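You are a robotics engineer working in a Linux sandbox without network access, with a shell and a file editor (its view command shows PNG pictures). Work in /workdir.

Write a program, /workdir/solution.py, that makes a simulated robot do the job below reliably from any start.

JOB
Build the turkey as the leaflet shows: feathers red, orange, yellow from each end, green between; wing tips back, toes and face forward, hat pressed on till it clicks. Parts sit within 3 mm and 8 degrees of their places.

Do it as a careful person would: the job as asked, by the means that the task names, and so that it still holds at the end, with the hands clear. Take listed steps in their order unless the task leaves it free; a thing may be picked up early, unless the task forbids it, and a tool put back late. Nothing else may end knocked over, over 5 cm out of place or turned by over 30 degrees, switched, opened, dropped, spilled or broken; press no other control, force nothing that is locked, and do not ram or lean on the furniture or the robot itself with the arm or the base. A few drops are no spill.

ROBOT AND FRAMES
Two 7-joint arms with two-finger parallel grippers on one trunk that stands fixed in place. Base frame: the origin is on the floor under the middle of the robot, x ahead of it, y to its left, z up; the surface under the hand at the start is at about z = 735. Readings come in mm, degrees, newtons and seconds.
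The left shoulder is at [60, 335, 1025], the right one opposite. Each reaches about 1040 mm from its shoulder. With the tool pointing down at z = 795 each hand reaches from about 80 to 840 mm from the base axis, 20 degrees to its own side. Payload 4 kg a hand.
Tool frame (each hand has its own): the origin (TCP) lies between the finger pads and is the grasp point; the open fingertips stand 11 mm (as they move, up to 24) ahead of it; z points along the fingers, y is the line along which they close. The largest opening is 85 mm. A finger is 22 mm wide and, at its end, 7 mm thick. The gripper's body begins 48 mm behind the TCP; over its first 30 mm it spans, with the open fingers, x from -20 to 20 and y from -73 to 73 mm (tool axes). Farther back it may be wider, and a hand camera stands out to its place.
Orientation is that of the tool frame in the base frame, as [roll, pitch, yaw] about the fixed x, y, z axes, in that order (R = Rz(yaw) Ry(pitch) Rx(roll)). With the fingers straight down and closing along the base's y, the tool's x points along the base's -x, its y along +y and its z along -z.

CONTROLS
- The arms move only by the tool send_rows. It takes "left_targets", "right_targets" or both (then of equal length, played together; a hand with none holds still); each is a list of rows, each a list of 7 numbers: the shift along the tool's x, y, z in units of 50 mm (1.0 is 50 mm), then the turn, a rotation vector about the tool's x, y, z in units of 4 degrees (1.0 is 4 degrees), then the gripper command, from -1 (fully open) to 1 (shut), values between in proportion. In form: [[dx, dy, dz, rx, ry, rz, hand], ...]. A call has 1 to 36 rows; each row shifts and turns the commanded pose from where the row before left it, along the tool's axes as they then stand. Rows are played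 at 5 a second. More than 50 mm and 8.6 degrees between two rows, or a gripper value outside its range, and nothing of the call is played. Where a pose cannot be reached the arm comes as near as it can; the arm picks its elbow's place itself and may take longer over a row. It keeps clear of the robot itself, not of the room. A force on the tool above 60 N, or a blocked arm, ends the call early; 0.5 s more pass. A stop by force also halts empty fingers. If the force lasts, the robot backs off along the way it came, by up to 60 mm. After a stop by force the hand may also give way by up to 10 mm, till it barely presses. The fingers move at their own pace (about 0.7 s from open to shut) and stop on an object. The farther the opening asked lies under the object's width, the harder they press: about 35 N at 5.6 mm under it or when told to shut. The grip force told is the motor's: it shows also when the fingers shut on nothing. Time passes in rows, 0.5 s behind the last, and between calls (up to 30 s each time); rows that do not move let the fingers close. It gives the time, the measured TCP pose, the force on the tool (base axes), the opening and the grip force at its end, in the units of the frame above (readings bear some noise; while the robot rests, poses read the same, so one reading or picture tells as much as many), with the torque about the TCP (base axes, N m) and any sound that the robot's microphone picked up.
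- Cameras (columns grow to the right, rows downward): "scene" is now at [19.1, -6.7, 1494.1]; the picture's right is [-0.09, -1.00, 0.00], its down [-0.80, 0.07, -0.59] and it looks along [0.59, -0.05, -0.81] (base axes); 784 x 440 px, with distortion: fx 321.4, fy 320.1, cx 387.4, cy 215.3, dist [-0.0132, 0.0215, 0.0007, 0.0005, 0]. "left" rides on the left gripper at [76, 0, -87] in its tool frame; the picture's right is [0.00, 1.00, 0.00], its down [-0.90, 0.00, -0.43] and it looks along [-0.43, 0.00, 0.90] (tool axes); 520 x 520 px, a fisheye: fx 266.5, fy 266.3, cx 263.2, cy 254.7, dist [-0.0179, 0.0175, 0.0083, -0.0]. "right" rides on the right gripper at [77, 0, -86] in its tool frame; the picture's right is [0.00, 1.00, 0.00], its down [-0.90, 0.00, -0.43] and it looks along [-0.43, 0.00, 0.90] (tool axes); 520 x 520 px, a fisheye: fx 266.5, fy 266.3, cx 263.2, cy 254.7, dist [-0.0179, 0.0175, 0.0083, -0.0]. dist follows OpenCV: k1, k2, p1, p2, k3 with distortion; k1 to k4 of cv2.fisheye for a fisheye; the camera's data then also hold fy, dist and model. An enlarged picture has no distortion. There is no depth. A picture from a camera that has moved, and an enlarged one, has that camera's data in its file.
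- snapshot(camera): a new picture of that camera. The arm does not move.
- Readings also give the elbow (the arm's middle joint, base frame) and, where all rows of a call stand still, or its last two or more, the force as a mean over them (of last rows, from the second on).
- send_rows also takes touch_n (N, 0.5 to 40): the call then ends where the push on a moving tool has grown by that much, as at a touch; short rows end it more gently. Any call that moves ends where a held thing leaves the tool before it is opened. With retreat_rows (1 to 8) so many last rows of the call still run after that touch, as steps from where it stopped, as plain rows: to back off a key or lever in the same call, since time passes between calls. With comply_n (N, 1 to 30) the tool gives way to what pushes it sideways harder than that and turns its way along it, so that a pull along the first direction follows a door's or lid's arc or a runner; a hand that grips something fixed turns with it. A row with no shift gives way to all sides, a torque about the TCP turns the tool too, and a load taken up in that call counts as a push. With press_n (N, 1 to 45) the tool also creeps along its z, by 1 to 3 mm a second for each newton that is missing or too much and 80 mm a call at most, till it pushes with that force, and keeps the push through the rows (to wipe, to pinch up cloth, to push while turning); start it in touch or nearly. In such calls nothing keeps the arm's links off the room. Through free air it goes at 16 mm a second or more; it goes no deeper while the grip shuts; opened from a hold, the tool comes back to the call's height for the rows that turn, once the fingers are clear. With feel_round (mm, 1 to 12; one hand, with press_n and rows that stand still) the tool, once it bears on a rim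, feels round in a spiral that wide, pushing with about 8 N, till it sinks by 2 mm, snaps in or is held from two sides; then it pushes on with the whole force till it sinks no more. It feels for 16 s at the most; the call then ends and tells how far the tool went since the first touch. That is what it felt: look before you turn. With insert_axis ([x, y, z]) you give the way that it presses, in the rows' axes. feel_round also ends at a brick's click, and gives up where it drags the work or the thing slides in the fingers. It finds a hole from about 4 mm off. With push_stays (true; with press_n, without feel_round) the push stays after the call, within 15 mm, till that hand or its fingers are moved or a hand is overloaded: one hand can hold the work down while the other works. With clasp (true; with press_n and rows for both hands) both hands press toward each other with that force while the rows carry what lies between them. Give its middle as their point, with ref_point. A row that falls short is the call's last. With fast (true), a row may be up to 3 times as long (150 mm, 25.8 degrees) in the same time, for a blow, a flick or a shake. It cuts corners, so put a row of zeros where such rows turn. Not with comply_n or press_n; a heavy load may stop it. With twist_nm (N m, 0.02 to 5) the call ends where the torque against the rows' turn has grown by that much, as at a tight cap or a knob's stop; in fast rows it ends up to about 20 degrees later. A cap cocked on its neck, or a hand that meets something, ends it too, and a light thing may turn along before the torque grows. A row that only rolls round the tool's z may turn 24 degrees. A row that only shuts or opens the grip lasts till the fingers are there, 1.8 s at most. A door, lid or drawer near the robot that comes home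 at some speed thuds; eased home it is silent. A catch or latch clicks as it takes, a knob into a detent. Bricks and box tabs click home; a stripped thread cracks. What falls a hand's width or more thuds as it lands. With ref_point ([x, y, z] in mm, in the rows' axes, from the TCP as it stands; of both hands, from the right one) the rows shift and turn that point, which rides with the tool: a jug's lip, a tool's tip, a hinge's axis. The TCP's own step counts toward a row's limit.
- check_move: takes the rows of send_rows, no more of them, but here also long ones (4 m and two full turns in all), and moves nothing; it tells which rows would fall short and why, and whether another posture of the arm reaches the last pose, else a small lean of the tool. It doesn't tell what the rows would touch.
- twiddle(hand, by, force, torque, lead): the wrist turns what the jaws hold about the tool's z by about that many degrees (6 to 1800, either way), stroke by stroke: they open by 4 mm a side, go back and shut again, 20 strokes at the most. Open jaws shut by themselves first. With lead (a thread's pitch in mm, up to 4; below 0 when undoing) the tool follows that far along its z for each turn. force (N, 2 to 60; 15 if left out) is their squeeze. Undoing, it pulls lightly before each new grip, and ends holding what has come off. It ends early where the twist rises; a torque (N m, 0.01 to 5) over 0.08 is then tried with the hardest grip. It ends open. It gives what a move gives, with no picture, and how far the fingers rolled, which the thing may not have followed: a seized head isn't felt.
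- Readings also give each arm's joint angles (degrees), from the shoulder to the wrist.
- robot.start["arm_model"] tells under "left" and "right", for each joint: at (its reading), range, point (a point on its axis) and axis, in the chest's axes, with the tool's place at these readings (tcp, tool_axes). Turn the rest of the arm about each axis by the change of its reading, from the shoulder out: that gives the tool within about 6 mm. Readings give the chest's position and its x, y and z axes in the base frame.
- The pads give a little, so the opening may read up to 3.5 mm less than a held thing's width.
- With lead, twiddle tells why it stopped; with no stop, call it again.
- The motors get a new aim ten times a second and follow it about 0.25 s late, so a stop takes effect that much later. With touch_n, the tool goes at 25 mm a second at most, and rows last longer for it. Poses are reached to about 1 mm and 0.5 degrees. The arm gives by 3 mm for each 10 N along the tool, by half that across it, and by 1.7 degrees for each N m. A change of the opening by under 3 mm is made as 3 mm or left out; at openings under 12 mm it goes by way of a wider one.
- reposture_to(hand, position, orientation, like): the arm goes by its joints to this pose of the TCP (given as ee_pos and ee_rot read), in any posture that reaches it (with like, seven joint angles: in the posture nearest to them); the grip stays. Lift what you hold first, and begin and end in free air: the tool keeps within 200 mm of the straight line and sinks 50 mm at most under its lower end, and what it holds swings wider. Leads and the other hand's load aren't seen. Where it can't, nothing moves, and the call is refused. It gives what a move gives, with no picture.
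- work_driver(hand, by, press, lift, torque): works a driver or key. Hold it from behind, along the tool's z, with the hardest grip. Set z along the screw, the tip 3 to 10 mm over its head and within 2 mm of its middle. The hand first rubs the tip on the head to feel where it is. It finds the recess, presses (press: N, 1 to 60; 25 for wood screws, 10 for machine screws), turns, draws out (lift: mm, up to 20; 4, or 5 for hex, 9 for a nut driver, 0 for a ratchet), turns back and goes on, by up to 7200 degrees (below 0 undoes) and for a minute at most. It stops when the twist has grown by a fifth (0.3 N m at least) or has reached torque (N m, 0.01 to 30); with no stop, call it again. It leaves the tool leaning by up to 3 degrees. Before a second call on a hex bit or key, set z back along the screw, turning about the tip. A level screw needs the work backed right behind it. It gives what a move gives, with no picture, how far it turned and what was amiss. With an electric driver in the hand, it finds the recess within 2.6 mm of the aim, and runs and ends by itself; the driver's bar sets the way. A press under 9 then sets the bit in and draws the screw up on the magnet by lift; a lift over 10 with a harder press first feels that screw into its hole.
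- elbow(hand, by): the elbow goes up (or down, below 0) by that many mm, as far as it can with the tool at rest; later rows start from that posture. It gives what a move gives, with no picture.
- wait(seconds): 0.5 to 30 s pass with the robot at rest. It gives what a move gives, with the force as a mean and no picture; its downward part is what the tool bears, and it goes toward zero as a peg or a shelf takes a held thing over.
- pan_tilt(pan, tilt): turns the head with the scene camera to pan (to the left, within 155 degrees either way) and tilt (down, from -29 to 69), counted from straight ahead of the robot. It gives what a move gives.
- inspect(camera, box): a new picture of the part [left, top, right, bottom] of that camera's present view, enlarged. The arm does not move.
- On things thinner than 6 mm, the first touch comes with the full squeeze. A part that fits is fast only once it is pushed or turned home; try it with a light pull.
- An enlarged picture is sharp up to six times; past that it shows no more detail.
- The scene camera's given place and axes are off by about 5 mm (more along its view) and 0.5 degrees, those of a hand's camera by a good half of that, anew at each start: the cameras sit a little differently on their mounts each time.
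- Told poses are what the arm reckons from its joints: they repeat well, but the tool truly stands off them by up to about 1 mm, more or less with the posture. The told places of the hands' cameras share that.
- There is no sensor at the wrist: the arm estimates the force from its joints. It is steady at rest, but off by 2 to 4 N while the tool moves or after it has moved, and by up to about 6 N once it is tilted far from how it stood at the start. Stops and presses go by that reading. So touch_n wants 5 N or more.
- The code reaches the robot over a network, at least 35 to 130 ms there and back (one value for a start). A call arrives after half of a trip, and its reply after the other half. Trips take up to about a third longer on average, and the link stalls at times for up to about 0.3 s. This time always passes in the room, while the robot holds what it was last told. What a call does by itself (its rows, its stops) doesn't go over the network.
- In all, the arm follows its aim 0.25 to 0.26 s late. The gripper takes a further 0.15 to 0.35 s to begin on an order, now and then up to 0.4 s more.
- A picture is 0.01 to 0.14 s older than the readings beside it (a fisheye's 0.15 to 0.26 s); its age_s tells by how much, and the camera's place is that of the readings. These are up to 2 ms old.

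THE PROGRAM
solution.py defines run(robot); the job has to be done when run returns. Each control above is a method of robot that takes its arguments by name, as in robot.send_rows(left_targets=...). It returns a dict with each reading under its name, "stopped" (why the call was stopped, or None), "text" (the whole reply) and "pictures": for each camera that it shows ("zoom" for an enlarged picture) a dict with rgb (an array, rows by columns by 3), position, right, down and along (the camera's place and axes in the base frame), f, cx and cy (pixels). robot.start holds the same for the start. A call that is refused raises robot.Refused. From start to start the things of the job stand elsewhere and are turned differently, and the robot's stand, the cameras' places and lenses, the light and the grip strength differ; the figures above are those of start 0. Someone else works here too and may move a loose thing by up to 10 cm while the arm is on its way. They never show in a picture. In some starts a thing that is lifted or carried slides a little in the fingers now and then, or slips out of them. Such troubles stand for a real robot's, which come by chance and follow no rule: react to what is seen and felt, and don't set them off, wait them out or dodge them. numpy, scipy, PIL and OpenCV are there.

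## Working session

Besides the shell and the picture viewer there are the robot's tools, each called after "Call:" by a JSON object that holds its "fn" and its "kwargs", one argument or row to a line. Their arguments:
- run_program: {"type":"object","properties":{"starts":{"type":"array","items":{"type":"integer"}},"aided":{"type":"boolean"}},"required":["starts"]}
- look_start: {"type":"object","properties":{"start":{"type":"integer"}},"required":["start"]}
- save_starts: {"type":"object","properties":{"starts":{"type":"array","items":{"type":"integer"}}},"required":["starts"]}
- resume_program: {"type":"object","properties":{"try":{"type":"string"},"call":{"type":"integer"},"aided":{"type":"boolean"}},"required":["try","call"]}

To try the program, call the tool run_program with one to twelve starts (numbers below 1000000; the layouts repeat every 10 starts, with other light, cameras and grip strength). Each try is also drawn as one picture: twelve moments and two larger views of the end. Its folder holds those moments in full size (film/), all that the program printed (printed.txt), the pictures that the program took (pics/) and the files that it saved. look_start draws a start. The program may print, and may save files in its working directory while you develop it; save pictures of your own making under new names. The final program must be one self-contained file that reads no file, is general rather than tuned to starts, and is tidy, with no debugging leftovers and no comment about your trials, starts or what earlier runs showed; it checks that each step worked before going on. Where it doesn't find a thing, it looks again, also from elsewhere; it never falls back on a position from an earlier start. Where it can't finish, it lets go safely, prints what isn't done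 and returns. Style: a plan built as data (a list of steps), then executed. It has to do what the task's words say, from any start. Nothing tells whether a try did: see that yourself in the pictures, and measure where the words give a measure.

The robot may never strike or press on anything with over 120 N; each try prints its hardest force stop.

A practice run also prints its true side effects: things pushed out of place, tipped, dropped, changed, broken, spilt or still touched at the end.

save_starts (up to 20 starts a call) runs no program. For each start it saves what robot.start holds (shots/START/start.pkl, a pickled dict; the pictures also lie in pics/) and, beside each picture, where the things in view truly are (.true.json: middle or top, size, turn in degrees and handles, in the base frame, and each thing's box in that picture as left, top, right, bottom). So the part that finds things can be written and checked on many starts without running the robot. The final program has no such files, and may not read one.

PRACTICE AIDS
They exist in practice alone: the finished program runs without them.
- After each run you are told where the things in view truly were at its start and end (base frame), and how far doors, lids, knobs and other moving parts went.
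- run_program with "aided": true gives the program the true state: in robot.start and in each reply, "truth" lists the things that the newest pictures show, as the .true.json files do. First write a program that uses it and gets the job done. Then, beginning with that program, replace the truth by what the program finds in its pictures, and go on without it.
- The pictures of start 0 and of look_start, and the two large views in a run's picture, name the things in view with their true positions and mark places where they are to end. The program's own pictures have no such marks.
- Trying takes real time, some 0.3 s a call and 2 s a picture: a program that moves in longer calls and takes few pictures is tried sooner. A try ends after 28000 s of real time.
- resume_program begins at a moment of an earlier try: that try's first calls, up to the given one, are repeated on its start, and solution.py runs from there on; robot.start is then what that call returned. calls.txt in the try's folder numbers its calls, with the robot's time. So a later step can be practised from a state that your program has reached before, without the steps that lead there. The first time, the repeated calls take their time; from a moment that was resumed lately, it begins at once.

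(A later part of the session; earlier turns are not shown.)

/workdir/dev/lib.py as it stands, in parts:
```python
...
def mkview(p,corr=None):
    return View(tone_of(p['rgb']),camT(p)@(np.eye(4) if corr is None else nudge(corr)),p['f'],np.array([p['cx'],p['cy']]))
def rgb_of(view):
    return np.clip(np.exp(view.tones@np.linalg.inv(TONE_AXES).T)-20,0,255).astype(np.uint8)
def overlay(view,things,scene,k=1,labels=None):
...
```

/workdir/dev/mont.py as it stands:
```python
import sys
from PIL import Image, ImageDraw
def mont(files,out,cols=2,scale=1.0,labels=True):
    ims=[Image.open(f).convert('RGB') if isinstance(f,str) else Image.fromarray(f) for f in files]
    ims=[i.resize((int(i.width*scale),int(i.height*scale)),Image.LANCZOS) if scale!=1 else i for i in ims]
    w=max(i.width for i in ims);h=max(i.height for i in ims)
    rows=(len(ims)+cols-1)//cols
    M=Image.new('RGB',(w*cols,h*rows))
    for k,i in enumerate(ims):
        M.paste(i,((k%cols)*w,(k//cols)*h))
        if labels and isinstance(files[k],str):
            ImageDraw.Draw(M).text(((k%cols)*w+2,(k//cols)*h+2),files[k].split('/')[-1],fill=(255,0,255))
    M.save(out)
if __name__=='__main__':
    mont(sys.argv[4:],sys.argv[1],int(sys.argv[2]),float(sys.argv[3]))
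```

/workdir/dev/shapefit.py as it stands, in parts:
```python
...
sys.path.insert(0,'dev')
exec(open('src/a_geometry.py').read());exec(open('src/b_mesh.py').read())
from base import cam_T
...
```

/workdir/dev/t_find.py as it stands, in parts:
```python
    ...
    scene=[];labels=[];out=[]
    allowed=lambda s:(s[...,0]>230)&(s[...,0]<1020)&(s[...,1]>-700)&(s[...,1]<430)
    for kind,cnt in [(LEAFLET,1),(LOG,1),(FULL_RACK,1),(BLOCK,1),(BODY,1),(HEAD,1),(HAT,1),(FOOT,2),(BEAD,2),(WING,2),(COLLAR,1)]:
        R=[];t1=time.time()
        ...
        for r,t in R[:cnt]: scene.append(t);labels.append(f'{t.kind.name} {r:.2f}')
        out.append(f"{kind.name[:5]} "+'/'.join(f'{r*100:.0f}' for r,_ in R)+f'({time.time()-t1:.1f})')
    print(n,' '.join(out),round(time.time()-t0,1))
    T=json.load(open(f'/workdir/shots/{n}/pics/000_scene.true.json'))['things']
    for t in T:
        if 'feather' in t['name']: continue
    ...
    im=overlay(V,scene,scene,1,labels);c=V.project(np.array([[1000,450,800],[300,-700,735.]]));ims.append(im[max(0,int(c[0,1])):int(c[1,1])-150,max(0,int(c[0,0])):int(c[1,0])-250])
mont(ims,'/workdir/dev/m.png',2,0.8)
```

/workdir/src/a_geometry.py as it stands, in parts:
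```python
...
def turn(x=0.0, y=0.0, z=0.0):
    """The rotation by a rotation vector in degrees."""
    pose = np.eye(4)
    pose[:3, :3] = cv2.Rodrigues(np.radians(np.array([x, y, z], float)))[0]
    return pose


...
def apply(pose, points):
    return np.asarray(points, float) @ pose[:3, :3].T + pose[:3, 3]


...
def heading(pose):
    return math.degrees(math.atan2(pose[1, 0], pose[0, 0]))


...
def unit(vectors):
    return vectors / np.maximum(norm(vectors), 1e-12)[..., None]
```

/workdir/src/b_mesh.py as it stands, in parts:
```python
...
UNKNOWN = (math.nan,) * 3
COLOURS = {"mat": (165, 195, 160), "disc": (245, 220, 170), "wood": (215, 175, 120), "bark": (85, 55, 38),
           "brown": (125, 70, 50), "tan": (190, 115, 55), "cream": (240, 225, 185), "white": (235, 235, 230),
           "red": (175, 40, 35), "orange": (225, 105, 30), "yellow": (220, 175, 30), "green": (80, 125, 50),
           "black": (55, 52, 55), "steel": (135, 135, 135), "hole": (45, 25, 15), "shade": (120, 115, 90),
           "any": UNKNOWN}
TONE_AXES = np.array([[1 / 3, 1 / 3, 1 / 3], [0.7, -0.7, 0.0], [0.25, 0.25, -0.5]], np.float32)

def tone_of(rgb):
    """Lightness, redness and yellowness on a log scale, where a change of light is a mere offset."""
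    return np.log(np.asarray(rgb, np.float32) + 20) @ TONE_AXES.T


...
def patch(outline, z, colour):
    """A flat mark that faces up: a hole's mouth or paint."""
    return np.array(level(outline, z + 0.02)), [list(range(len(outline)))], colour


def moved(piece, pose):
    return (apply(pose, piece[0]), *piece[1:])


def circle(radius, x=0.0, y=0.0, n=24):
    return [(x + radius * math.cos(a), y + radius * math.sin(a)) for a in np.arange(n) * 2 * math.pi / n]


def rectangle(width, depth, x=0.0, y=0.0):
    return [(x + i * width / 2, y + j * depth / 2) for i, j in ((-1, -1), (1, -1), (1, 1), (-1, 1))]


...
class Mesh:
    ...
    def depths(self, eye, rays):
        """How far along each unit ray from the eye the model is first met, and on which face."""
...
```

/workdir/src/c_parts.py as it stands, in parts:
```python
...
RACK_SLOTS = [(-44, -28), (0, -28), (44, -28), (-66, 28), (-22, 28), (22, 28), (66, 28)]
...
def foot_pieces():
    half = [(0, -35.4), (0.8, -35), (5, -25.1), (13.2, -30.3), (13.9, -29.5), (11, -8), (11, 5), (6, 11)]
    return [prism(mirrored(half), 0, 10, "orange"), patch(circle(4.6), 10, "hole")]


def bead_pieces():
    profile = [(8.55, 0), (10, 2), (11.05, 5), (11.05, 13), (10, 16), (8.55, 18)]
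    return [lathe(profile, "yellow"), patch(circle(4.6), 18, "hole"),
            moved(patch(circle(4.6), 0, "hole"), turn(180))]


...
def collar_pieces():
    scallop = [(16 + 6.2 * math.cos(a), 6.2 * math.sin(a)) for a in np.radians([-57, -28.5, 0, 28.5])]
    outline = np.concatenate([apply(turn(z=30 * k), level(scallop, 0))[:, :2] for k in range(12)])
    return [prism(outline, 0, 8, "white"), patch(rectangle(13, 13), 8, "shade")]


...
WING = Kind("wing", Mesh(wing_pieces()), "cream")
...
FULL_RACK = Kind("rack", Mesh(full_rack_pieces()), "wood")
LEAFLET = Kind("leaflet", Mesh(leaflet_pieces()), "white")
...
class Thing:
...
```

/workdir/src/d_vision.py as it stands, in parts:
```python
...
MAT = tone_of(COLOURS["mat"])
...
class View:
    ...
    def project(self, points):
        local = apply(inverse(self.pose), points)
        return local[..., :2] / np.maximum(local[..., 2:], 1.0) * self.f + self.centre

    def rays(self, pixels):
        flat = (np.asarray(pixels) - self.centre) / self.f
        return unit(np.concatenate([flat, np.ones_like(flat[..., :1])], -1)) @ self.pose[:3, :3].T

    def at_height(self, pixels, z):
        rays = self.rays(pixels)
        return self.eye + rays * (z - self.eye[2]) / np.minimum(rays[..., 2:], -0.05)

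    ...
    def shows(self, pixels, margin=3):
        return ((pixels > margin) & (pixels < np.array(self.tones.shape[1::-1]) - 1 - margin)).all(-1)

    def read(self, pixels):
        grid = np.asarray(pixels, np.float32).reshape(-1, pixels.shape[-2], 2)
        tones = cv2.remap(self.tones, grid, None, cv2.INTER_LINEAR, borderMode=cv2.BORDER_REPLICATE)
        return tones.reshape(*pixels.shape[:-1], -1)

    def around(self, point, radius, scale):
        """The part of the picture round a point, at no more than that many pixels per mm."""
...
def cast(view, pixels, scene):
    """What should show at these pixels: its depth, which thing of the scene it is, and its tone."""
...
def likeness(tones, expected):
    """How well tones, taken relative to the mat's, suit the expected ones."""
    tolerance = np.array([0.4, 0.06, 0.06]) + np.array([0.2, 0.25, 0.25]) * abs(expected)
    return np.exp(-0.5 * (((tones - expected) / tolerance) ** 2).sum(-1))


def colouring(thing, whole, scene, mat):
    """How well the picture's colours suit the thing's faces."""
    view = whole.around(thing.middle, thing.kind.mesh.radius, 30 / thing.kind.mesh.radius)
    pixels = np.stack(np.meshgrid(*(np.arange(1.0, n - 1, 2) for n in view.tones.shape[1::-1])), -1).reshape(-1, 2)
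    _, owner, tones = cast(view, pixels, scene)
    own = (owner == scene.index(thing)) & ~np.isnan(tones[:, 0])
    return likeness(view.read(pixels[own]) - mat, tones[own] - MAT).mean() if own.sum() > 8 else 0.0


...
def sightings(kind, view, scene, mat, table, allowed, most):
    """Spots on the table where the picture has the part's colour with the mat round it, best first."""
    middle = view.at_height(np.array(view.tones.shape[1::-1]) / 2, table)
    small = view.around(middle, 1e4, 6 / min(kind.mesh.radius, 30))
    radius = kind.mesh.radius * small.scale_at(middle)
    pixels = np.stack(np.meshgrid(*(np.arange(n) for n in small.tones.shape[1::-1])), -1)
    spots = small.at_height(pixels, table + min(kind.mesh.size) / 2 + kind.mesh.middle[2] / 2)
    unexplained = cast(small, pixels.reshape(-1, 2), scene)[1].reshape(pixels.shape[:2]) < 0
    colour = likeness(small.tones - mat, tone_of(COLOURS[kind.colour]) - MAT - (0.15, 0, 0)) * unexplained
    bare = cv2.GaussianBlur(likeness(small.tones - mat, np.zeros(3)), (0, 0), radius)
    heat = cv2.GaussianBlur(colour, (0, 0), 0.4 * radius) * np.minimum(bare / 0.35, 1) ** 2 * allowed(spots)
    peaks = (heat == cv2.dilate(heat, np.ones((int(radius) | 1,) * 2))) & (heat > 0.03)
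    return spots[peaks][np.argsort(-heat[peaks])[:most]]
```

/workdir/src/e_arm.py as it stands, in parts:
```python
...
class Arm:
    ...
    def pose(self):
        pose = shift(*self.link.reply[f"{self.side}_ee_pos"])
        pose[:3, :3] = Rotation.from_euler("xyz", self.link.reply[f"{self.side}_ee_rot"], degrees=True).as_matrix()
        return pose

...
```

View /workdir/dev/m.png

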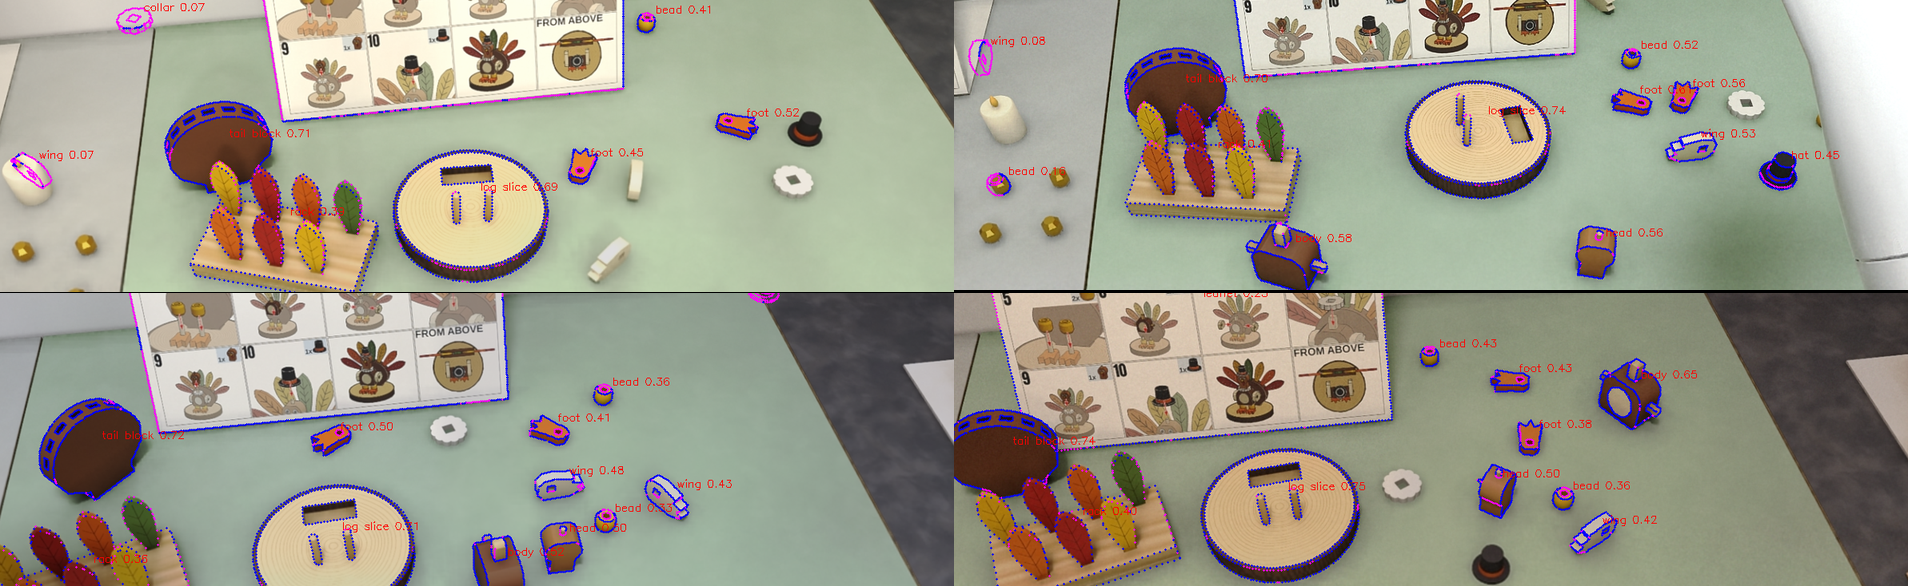

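```bash
cd /workdir && python3 - <<'E'
s=open('src/d_vision.py').read()
s=s.replace('''def colouring(''','''def bareness(tones):
    """How much tones, taken relative to the mat's, look like the mat in light or shade."""
    return np.exp(-0.5 * ((tones[..., 0] / 0.45) ** 2 + (np.maximum(tones[..., 1], 0) / 0.035) ** 2
                          + (tones[..., 2] / 0.12) ** 2))


def colouring(''')
s=s.replace('''    colour = likeness(small.tones - mat, tone_of(COLOURS[kind.colour]) - MAT - (0.15, 0, 0)) * unexplained
    bare = cv2.GaussianBlur(likeness(small.tones - mat, np.zeros(3)), (0, 0), radius)
    heat = cv2.GaussianBlur(colour, (0, 0), 0.4 * radius) * np.minimum(bare / 0.35, 1) ** 2 * allowed(spots)
    peaks = (heat == cv2.dilate(heat, np.ones((int(radius) | 1,) * 2))) & (heat > 0.03)
''','''    bare = bareness(small.tones - mat)
    colour = likeness(small.tones - mat, tone_of(COLOURS[kind.colour]) - MAT - (0.15, 0, 0)) * (1 - bare)
    heat = cv2.GaussianBlur(colour * unexplained, (0, 0), 0.4 * radius)
    heat *= np.minimum(cv2.GaussianBlur(bare, (0, 0), radius) / 0.35, 1) ** 2
    peaks = (heat == cv2.dilate(heat, np.ones((int(radius) | 1,) * 2))) & (heat > 0.02) & allowed(spots)
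''')
s+='''def mat_outline(view, mat, table):
    """The corners of the green mat on the table."""
    mask = (bareness(cv2.GaussianBlur(view.tones, (0, 0), 1.5) - mat) > 0.3).astype(np.uint8)
    mask = cv2.morphologyEx(mask, cv2.MORPH_OPEN, np.ones((7, 7), np.uint8))
    border = max(cv2.findContours(mask, cv2.RETR_EXTERNAL, cv2.CHAIN_APPROX_NONE)[0], key=cv2.contourArea)
    return cv2.boxPoints(cv2.minAreaRect(view.at_height(border[:, 0], table)[:, :2].astype(np.float32)))


def inside_by(corners, points):
    """How far points lie inside a convex outline, seen from above."""
    inward = unit(np.roll(corners, -1, 0) - corners)[:, ::-1] * (-1, 1)
    inward *= np.sign(inward[0] @ (corners.mean(0) - corners[0]))
    return ((np.asarray(points)[..., None, :2] - corners) * inward).sum(-1).min(-1)


'''
open('src/d_vision.py','w').write(s)
s=open('dev/t_find.py').read()
s=s.replace("    allowed=lambda s:(s[...,0]>230)&(s[...,0]<1020)&(s[...,1]>-700)&(s[...,1]<430)\n","    S=mkview(L[0]['pic']);m2=np.median(S.read(S.project(G)),0);C=mat_outline(S,m2,735);allowed=lambda s:inside_by(C,s)>-5;print(C.round().tolist())\n")
s=s.replace("    T=json.load","""    for t,lab in zip(scene,labels):
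        if float(lab.split()[-1])<0.25 or t.kind is LEAFLET: continue
        v=V.around(t.middle,t.kind.mesh.radius,1);px=np.stack(np.meshgrid(*(np.arange(1.0,k-1,1) for k in v.tones.shape[1::-1])),-1).reshape(-1,2)
        _,own,_=cast(v,px,scene);px=px[own==scene.index(t)];ax=t.pose[:3,:3];_,face=t.kind.mesh.depths((v.eye-t.pose[:3,3])@ax,v.rays(px)@ax);tn=v.read(px)-mat
        for c in set(t.kind.mesh.colours[face]):
            for up in (0,1):
                m=(t.kind.mesh.colours[face]==c)&((t.kind.mesh.normals[face][:,2]>0.6)==up)
                if m.sum()>15: stats.setdefault((str(c),t.kind.name[:4],up),[]).append(np.median(tn[m],0))
    continue
    T=json.load""")
s=s.replace("ims=[]\n","ims=[];stats={}\n",1).replace("mont(ims,","for k in sorted(stats): a=np.array(stats[k]);print(k,len(a),a.mean(0),a.std(0),'model',tone_of(COLOURS[k[0]])-MAT-(0.3*(1-k[2]),0,0),(np.exp((a.mean(0)+MAT+(0.3*(1-k[2]),0,0))@np.linalg.inv(TONE_AXES).T)-20).round())\nif ims: mont(ims,")
open('dev/t_col.py','w').write(s)
E
python3 dev/t_col.py "range(10)" | cut -c1-200
```

```text
[[207.0, -689.0], [1009.0, -690.0], [1009.0, 283.0], [207.0, 283.0]]
0 leafl 21(0.3) log s 69/3/1(0.6) rack 39/3/2(0.6) tail  71/7/6(0.3) body 56/7/3(0.4) head 41/13/9(0.4) hat 3/3/2(0.1) foot 52/45/6/2(0.4) bead 41/31(0.2) wing 32/10/7/6(0.4) colla 62/6/2(0.2) 4.4
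[[203.0, 441.0], [213.0, -545.0], [1038.0, -537.0], [1028.0, 450.0]]
1 leafl 25(0.2) log s 75/5/3(0.6) rack 48/2/1(0.6) tail  71/9/4(0.5) body 56/10/2(0.5) head 63/13/10(0.5) hat 55/3/2(0.2) foot 49/48/2(0.6) bead 50/43(0.3) wing 6/4/4/4(0.6) colla 5/5/4(0.3) 5.1
[[247.0, -534.0], [1072.0, -539.0], [1079.0, 535.0], [254.0, 540.0]]
2 leafl 24(0.2) log s 71/5/4(0.7) rack 41/3/2(0.7) tail  70/6/6(0.4) body 63/12/4(0.4) head 56/13/11(0.4) hat 4/2/2(0.1) foot 43/32/5/3(0.5) bead 42/34/1/1(0.3) wing 47/10/7/7(0.5) colla 5/5/4(0.2) 4.
[[199.0, 464.0], [205.0, -532.0], [1024.0, -527.0], [1018.0, 469.0]]
3 leafl 23(0.2) log s 75/4/3(0.6) rack 40/3/0(0.6) tail  74/8/6(0.3) body 65/11/4(0.4) head 50/16/12(0.4) hat 49/2/2(0.1) foot 43/38/0(0.4) bead 43/36(0.3) wing 6/4/4/3(0.6) colla 7/6/6(0.2) 4.2
[[202.0, -601.0], [1017.0, -605.0], [1021.0, 379.0], [206.0, 382.0]]
4 leafl 21(0.2) log s 74/3/3(0.6) rack 41/2/1(0.6) tail  74/7/5(0.3) body 61/8/3(0.4) head 58/11/11(0.4) hat 5/2/2(0.1) foot 48/39/5/4(0.5) bead 42/37/2(0.3) wing 43/39/3/3(0.5) colla 5/5/5(0.2) 4.3
[[304.0, 276.0], [306.0, -651.0], [1128.0, -649.0], [1126.0, 278.0]]
5 leafl 29(0.1) log s 74/5/1(0.4) rack 41/3/1(0.5) tail  70/7/6(0.4) body 58/12/4(0.4) head 56/13/12(0.3) hat 45/2/2(0.1) foot 61/56/6(0.3) bead 52(0.2) wing 53/7/5/3(0.4) colla 4/4/3(0.2) 3.5
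[[196.0, 429.0], [209.0, -581.0], [1018.0, -571.0], [1006.0, 439.0]]
6 leafl 23(0.2) log s 76/4/3(0.6) rack 44/3/2(0.6) tail  72/9/7(0.3) body 50/10/3(0.4) head 51/11/10(0.4) hat 2/2/1(0.1) foot 46/41/5/3(0.5) bead 37/29/2/2(0.3) wing 36/6/6/3(0.5) colla 5/5/4(0.3) 4.5
[[245.0, -593.0], [1048.0, -600.0], [1057.0, 377.0], [254.0, 384.0]]
7 leafl 22(0.2) log s 73/5/4(0.6) rack 43/3/3(0.6) tail  71/6/4(0.4) body 61/7/2(0.4) head 48/14/11(0.4) hat 5/4/1(0.1) foot 46/42/5/3(0.5) bead 39/30/1(0.3) wing 46/41/4/3(0.4) colla 5/5/5(0.2) 4.3
[[303.0, 325.0], [307.0, -650.0], [1117.0, -647.0], [1113.0, 329.0]]
8 leafl 24(0.2) log s 75/5/4(0.6) rack 45/3/1(0.6) tail  73/8/6(0.4) body 56/8/3(0.4) head 58/12/9(0.4) hat 3/3/2(0.1) foot 58/46/6/3(0.5) bead 46/36/1(0.3) wing 50/3/2/2(0.5) colla 5/5/4(0.2) 4.3
[[200.0, 434.0], [201.0, -542.0], [1014.0, -541.0], [1013.0, 436.0]]
9 leafl 28(0.1) log s 71/2/1(0.6) rack 36/2/2(0.6) tail  72/9/0(0.3) body 52/7/3(0.4) head 50/11/9(0.4) hat 47/3/1(0.1) foot 50/41/3/2(0.5) bead 36/33(0.2) wing 48/43/4/3(0.5) colla 5/5/5(0.2) 4.4
('bark', 'log ', 0) 10 [-1.11  0.2   0.1 ] [0.05 0.01 0.01] model [-1.22  0.34  0.16] [82. 68. 50.]
('bark', 'log ', 1) 10 [-0.65  0.23  0.16] [0.07 0.02 0.02] model [-0.92  0.34  0.16] [107.  87.  56.]
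('black', 'hat', 0) 4 [-1.35  0.07 -0.01] [0.07 0.01 0.01] model [-1.26  0.13 -0.06] [48. 51. 44.]
('black', 'hat', 1) 4 [-1.05  0.09 -0.02] [0.14 0.01 0.01] model [-0.96  0.13 -0.06] [48. 50. 45.]
('brown', 'body', 0) 10 [-0.88  0.3   0.19] [0.08 0.02 0.01] model [-0.99  0.44  0.19] [125.  90.  58.]
('brown', 'body', 1) 10 [-0.61  0.29  0.18] [0.07 0.02 0.01] model [-0.69  0.44  0.19] [120.  87.  57.]
('brown', 'tail', 0) 10 [-0.95  0.34  0.21] [0.07 0.01 0.01] model [-0.99  0.44  0.19] [121.  81.  51.]
('brown', 'tail', 1) 10 [-0.7   0.34  0.2 ] [0.02 0.01 0.  ] model [-0.69  0.44  0.19] [115.  76.  49.]
('cream', 'body', 0) 3 [-0.11  0.1   0.05] [0.08 0.   0.01] model [-0.1   0.15  0.05] [228. 228. 183.]
('cream', 'wing', 0) 11 [-0.14  0.09  0.05] [0.05 0.01 0.01] model [-0.1   0.15  0.05] [220. 223. 178.]
('cream', 'wing', 1) 11 [0.13 0.07 0.01] [0.01 0.02 0.02] model [0.2  0.15 0.05] [204. 214. 182.]
('disc', 'log ', 1) 10 [0.08 0.13 0.1 ] [0.01 0.01 0.01] model [0.17 0.17 0.09] [215. 206. 151.]
('hole', 'bead', 1) 19 [-0.99  0.28  0.65] [0.08 0.02 0.06] model [-1.42  0.36  0.17] [110.  81.   8.]
('hole', 'foot', 1) 20 [-1.13  0.6   0.52] [0.1  0.04 0.06] model [-1.42  0.36  0.17] [110.  44.   9.]
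('hole', 'log ', 1) 10 [-0.43  0.18  0.15] [0.07 0.01 0.01] model [-1.42  0.36  0.17] [130. 115.  76.]
('hole', 'tail', 0) 10 [-1.3   0.33  0.18] [0.14 0.01 0.02] model [-1.72  0.36  0.17] [77. 51. 32.]
('hole', 'tail', 1) 10 [-1.35  0.34  0.19] [0.05 0.01 0.01] model [-1.42  0.36  0.17] [49. 29. 16.]
('orange', 'foot', 0) 20 [-0.83  0.47  0.42] [0.09 0.04 0.04] model [-0.81  0.58  0.58] [182. 100.  41.]
('orange', 'foot', 1) 20 [-0.42  0.41  0.44] [0.06 0.03 0.05] model [-0.51  0.58  0.58] [199. 121.  46.]
('orange', 'hat', 0) 4 [-0.94  0.45  0.28] [0.08 0.02 0.02] model [-0.81  0.58  0.58] [142.  79.  46.]
('orange', 'rack', 0) 10 [-0.74  0.47  0.45] [0.07 0.03 0.03] model [-0.81  0.58  0.58] [204. 114.  43.]
('orange', 'rack', 1) 10 [-0.51  0.38  0.36] [0.06 0.02 0.04] model [-0.51  0.58  0.58] [166. 105.  47.]
('shade', 'coll', 1) 1 [-0.42  0.07  0.  ] [0. 0. 0.] model [-0.41  0.13  0.06] [108. 115.  99.]
('shade', 'wing', 0) 11 [-0.44  0.12  0.08] [0.17 0.01 0.02] model [-0.71  0.13  0.06] [163. 160. 120.]
('tan', 'head', 0) 10 [-0.67  0.28  0.29] [0.05 0.02 0.02] model [-0.7   0.41  0.35] [169. 127.  64.]
('tan', 'head', 1) 10 [-0.36  0.25  0.23] [0.04 0.01 0.03] model [-0.4   0.41  0.35] [160. 127.  73.]
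('white', 'coll', 0) 1 [-0.22  0.06 -0.01] [0. 0. 0.] model [-0.03  0.11 -0.04] [187. 202. 177.]
('white', 'coll', 1) 1 [ 0.19  0.07 -0.03] [0. 0. 0.] model [ 0.27  0.11 -0.04] [210. 222. 208.]
('wood', 'body', 0) 10 [-0.41  0.18  0.19] [0.04 0.01 0.02] model [-0.34  0.24  0.16] [192. 172. 105.]
('wood', 'body', 1) 10 [-0.11  0.16  0.11] [0.04 0.01 0.01] model [-0.04  0.24  0.16] [179. 166. 119.]
('wood', 'head', 0) 10 [-0.4   0.2   0.21] [0.03 0.01 0.02] model [-0.34  0.24  0.16] [202. 173. 103.]
('wood', 'head', 1) 9 [-0.08  0.15  0.12] [0.02 0.01 0.02] model [-0.04  0.24  0.16] [187. 173. 121.]
('wood', 'log ', 0) 10 [-0.32  0.19  0.22] [0.02 0.   0.01] model [-0.34  0.24  0.16] [220. 194. 110.]
('wood', 'log ', 1) 10 [0.   0.15 0.12] [0.02 0.01 0.01] model [-0.04  0.24  0.16] [204. 189. 135.]
('wood', 'rack', 0) 10 [-0.38  0.14  0.16] [0.1  0.01 0.02] model [-0.34  0.24  0.16] [190. 179. 114.]
('wood', 'rack', 1) 10 [-0.14  0.18  0.14] [0.09 0.01 0.02] model [-0.04  0.24  0.16] [181. 160. 110.]
('yellow', 'bead', 0) 19 [-0.51  0.19  0.54] [0.07 0.01 0.05] model [-0.67  0.25  0.68] [226. 197.  51.]
('yellow', 'bead', 1) 19 [-0.26  0.17  0.44] [0.08 0.03 0.09] model [-0.37  0.25  0.68] [196. 177.  58.]
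('yellow', 'head', 1) 3 [-0.27  0.17  0.25] [0.05 0.02 0.07] model [-0.37  0.25  0.68] [168. 152.  78.]
```

```bash
cd /workdir && python3 - <<'E'
exec(open('dev/lib.py').read())
mat=tone_of((172,190,160));print(mat)
rel=dict(disc=(0.12,0.13,0.1),wood=(-0.06,0.18,0.17),bark=(-0.75,0.22,0.13),brown=(-0.62,0.32,0.19),tan=(-0.37,0.27,0.26),cream=(0.15,0.085,0.035),white=(0.18,0.065,-0.025),orange=(-0.46,0.45,0.44),yellow=(-0.23,0.18,0.5),black=(-1.05,0.08,-0.02),hole=(-1.3,0.33,0.18),shade=(-0.35,0.1,0.05))
for k,v in rel.items(): print(k,(np.exp((np.array(v)+mat)@np.linalg.inv(TONE_AXES).T)-20).round())
# feathers
for n in (0,3,5,9):
    L=pickle.load(open(f'runs/008_start{n}/log.pkl','rb'));P=dict(pickle.load(open(f'dev/lay{n}.pkl','rb')))['rack']
    V=max([mkview(l['pic']) for l in L[1:5]],key=lambda v:v.shows(v.project(apply(P,FULL_RACK.cloud))).mean())
    m=np.median(V.read(V.project(apply(P,[(x,-70,0) for x in range(-80,80,5)]))),0)
    print(n,[ (np.exp((np.median(V.read(V.project(apply(P,[(x+i,y,z) for i in (-7,-4,4,7) for z in (65,70,75,80)]))),0)-m+mat+(0.25,0,0))@np.linalg.inv(TONE_AXES).T)-20).round().astype(int).tolist() for x,y in RACK_SLOTS])
E
```

```text
[ 5.27 -0.06  0.05]
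disc [234. 211. 158.]
wood [210. 175. 115.]
bark [96. 72. 51.]
brown [127.  82.  55.]
tan [171. 122.  68.]
cream [223. 215. 180.]
white [217. 216. 203.]
orange [204. 109.  43.]
yellow [222. 185.  53.]
black [50. 48. 45.]
hole [55. 31. 19.]
shade [130. 122.  99.]
0 [[246, 133, 42], [201, 61, 47], [258, 206, 38], [258, 200, 36], [199, 55, 42], [238, 119, 35], [108, 143, 61]]
3 [[240, 129, 39], [190, 57, 45], [256, 198, 38], [246, 186, 32], [189, 52, 42], [236, 117, 34], [115, 144, 64]]
5 [[236, 122, 36], [199, 57, 43], [249, 206, 34], [246, 198, 32], [196, 53, 40], [236, 113, 33], [105, 140, 57]]
9 [[237, 112, 39], [196, 57, 44], [268, 225, 40], [226, 171, 30], [178, 46, 35], [246, 112, 35], [127, 168, 72]]
```

```bash
cd /workdir && python3 - <<'E'
s=open('src/b_mesh.py').read()
i=s.index('COLOURS = ');j=s.index('TONE_AXES =')
s=s[:i]+'''COLOURS = {"mat": (172, 190, 160), "disc": (234, 211, 158), "wood": (210, 175, 115), "bark": (96, 72, 51),
           "brown": (127, 82, 55), "tan": (171, 122, 68), "cream": (223, 215, 180), "white": (220, 219, 206),
           "red": (170, 50, 38), "orange": (208, 106, 38), "yellow": (222, 182, 45), "green": (98, 128, 55),
           "black": (50, 48, 45), "steel": (120, 120, 115), "hole": (55, 31, 19), "shade": (130, 122, 99),
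           "ochre": (110, 80, 15), "rust": (110, 45, 12), "any": UNKNOWN}
'''+s[j:]
open('src/b_mesh.py','w').write(s)
s=open('src/c_parts.py').read()
s=s.replace('patch(circle(4.6), 10, "hole")','patch(circle(4.6), 10, "rust"),\n            moved(patch(circle(4.6), 0, "rust"), turn(180))').replace('patch(circle(4.6), 18, "hole")','patch(circle(4.6), 18, "ochre")').replace('patch(circle(4.6), 0, "hole")','patch(circle(4.6), 0, "ochre")')
s=s.replace('''patch(rectangle(13, 13), 8, "shade")]''','''patch(rectangle(13, 13), 8, "shade"),
            moved(patch(rectangle(13, 13), 0, "shade"), turn(180))]''')
open('src/c_parts.py','w').write(s)
s=open('src/d_vision.py').read()
i=s.index('    unexplained = cast');j=s.index('    return spots[peaks]')
s=s[:i]+'''    known = (cast(small, pixels.reshape(-1, 2), scene)[1] >= 0).reshape(pixels.shape[:2]).astype(np.uint8)
    colour = likeness(small.tones - mat, tone_of(COLOURS[kind.colour]) - MAT - (0.15, 0, 0))
    colour *= (1 - bareness(small.tones - mat)) * (1 - cv2.dilate(known, None)) * allowed(spots)
    heat = cv2.GaussianBlur(colour, (0, 0), 0.4 * radius) - cv2.GaussianBlur(colour, (0, 0), radius)
    peaks = (heat == cv2.dilate(heat, np.ones((int(radius) | 1,) * 2))) & (heat > 0.01)
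'''+s[j:]
s=s.replace('tolerance = np.array([0.4, 0.06, 0.06]) + np.array([0.2, 0.25, 0.25]) * abs(expected)','tolerance = np.array([0.3, 0.05, 0.05]) + np.array([0.15, 0.2, 0.2]) * abs(expected)')
open('src/d_vision.py','w').write(s)
s=open('dev/t_find.py').read()
s=s.replace("    allowed=lambda s:(s[...,0]>230)&(s[...,0]<1020)&(s[...,1]>-700)&(s[...,1]<430)\n","    S=mkview(L[0]['pic']);m2=np.median(S.read(S.project(G)),0);C=mat_outline(S,m2,735);allowed=lambda s:inside_by(C,s)>0\n")
s=s.replace("    T=json.load","    pickle.dump(C,open(f'/workdir/dev/mat{n}.pkl','wb'))\n    T=json.load").replace("for t in T:","for t in T[:0]:").replace("    print()\n","").replace("+f'({time.time()-t1:.1f})'","")
open('dev/t_find.py','w').write(s)
E
python3 dev/t_find.py "range(10)"
```

```text
0 leafl 16 log s 75/3/1 rack 39/3/1 tail  76/7/7 body 65/8/3 head 56/6/5 hat 53/4/2 foot 63/60/4/3 bead 52/45 wing 40/39/10/9 colla 69/10/7 4.8
1 leafl 18 log s 79/5/0 rack 48/1/1 tail  80/12/4 body 66/11/2 head 70/7/6 hat 64/4/4 foot 64/62/5/0 bead 67/58 wing 53/47/8/6 colla 69/7/4 4.4
2 leafl 17 log s 76/5/2 rack 41/5/2 tail  80/7/5 body 68/13/3 head 70/10/6 hat 59/5/2 foot 59/43/4/4 bead 52/48/16/12 wing 47/44/9/7 colla 59/9/6 4.1
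3 leafl 17 log s 79/3/3 rack 39/2/0 tail  78/10/5 body 71/12/4 head 65/12/7 hat 55/6/4 foot 59/53/0 bead 53/50 wing 51/43/6/6 colla 69/7/7 2.9
4 leafl 16 log s 79/3/3 rack 40/2/1 tail  80/8/4 body 69/8/3 head 60/7/6 hat 51/5/4 foot 60/53/4/4 bead 52/49 wing 47/44/13/4 colla 62/6/5 3.7
5 leafl 22 log s 77/4/3 rack 41/2/1 tail  75/9/6 body 69/14/3 head 71/8/6 hat 56/1/0 foot 71/68 bead 64/1 wing 55/47/17/3 colla 66/7/1 3.9
6 leafl 17 log s 80/4/2 rack 43/2/1 tail  78/11/10 body 58/11/2 head 65/7/5 hat 54/5/5 foot 58/55/4/3 bead 53/45/15/14 wing 36/16/6/4 colla 63/7/6 4.3
7 leafl 17 log s 77/5/3 rack 43/2/2 tail  78/8/5 body 68/8/2 head 61/8/6 hat 55/5/2 foot 60/56/4/4 bead 51/45 wing 46/43/8/4 colla 59/9/6 4.1
8 leafl 16 log s 78/3/3 rack 44/3/1 tail  80/10/7 body 67/8/2 head 69/7/5 hat 61/6/2 foot 69/62/6/4 bead 56/51 wing 53/45/13/8 colla 70/6/5 4.2
9 leafl 20 log s 75/2/2 rack 34/3/1 tail  78/9/4 body 61/8/4 head 63/6/0 hat 51/5/3 foot 60/55/4/4 bead 49/44 wing 54/47/12/8 colla 68/8/5 4.2
```

```bash
cd /workdir && python3 - <<'E'
exec(open('dev/lib.py').read())
L=pickle.load(open(f'runs/008_start6/log.pkl','rb'));lay=pickle.load(open('dev/lay6.pkl','rb'))
print([(n,T[:3,3].round(),round(heading(T))) for n,T in lay if n=='wing'])
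V=mkview(L[4]['pic']);ims=[]
th=[Thing(WING,T) for n,T in lay if n=='wing']
for P in [(508,-134,750),(577,-348,750)]:
    v=V.around(np.array(P,float),45,5);v=replace(v,tones=cv2.resize(v.tones,None,fx=1,fy=1));ims+=[cv2.resize(rgb_of(v),None,fx=4,fy=4),overlay(v,th,th,4)]
mont(ims,'dev/m.png',4,1)
E
```

```text
[('wing', array([ 587., -326.,  735.]), 159), ('wing', array([1002., -231.,  735.]), -100)]
```

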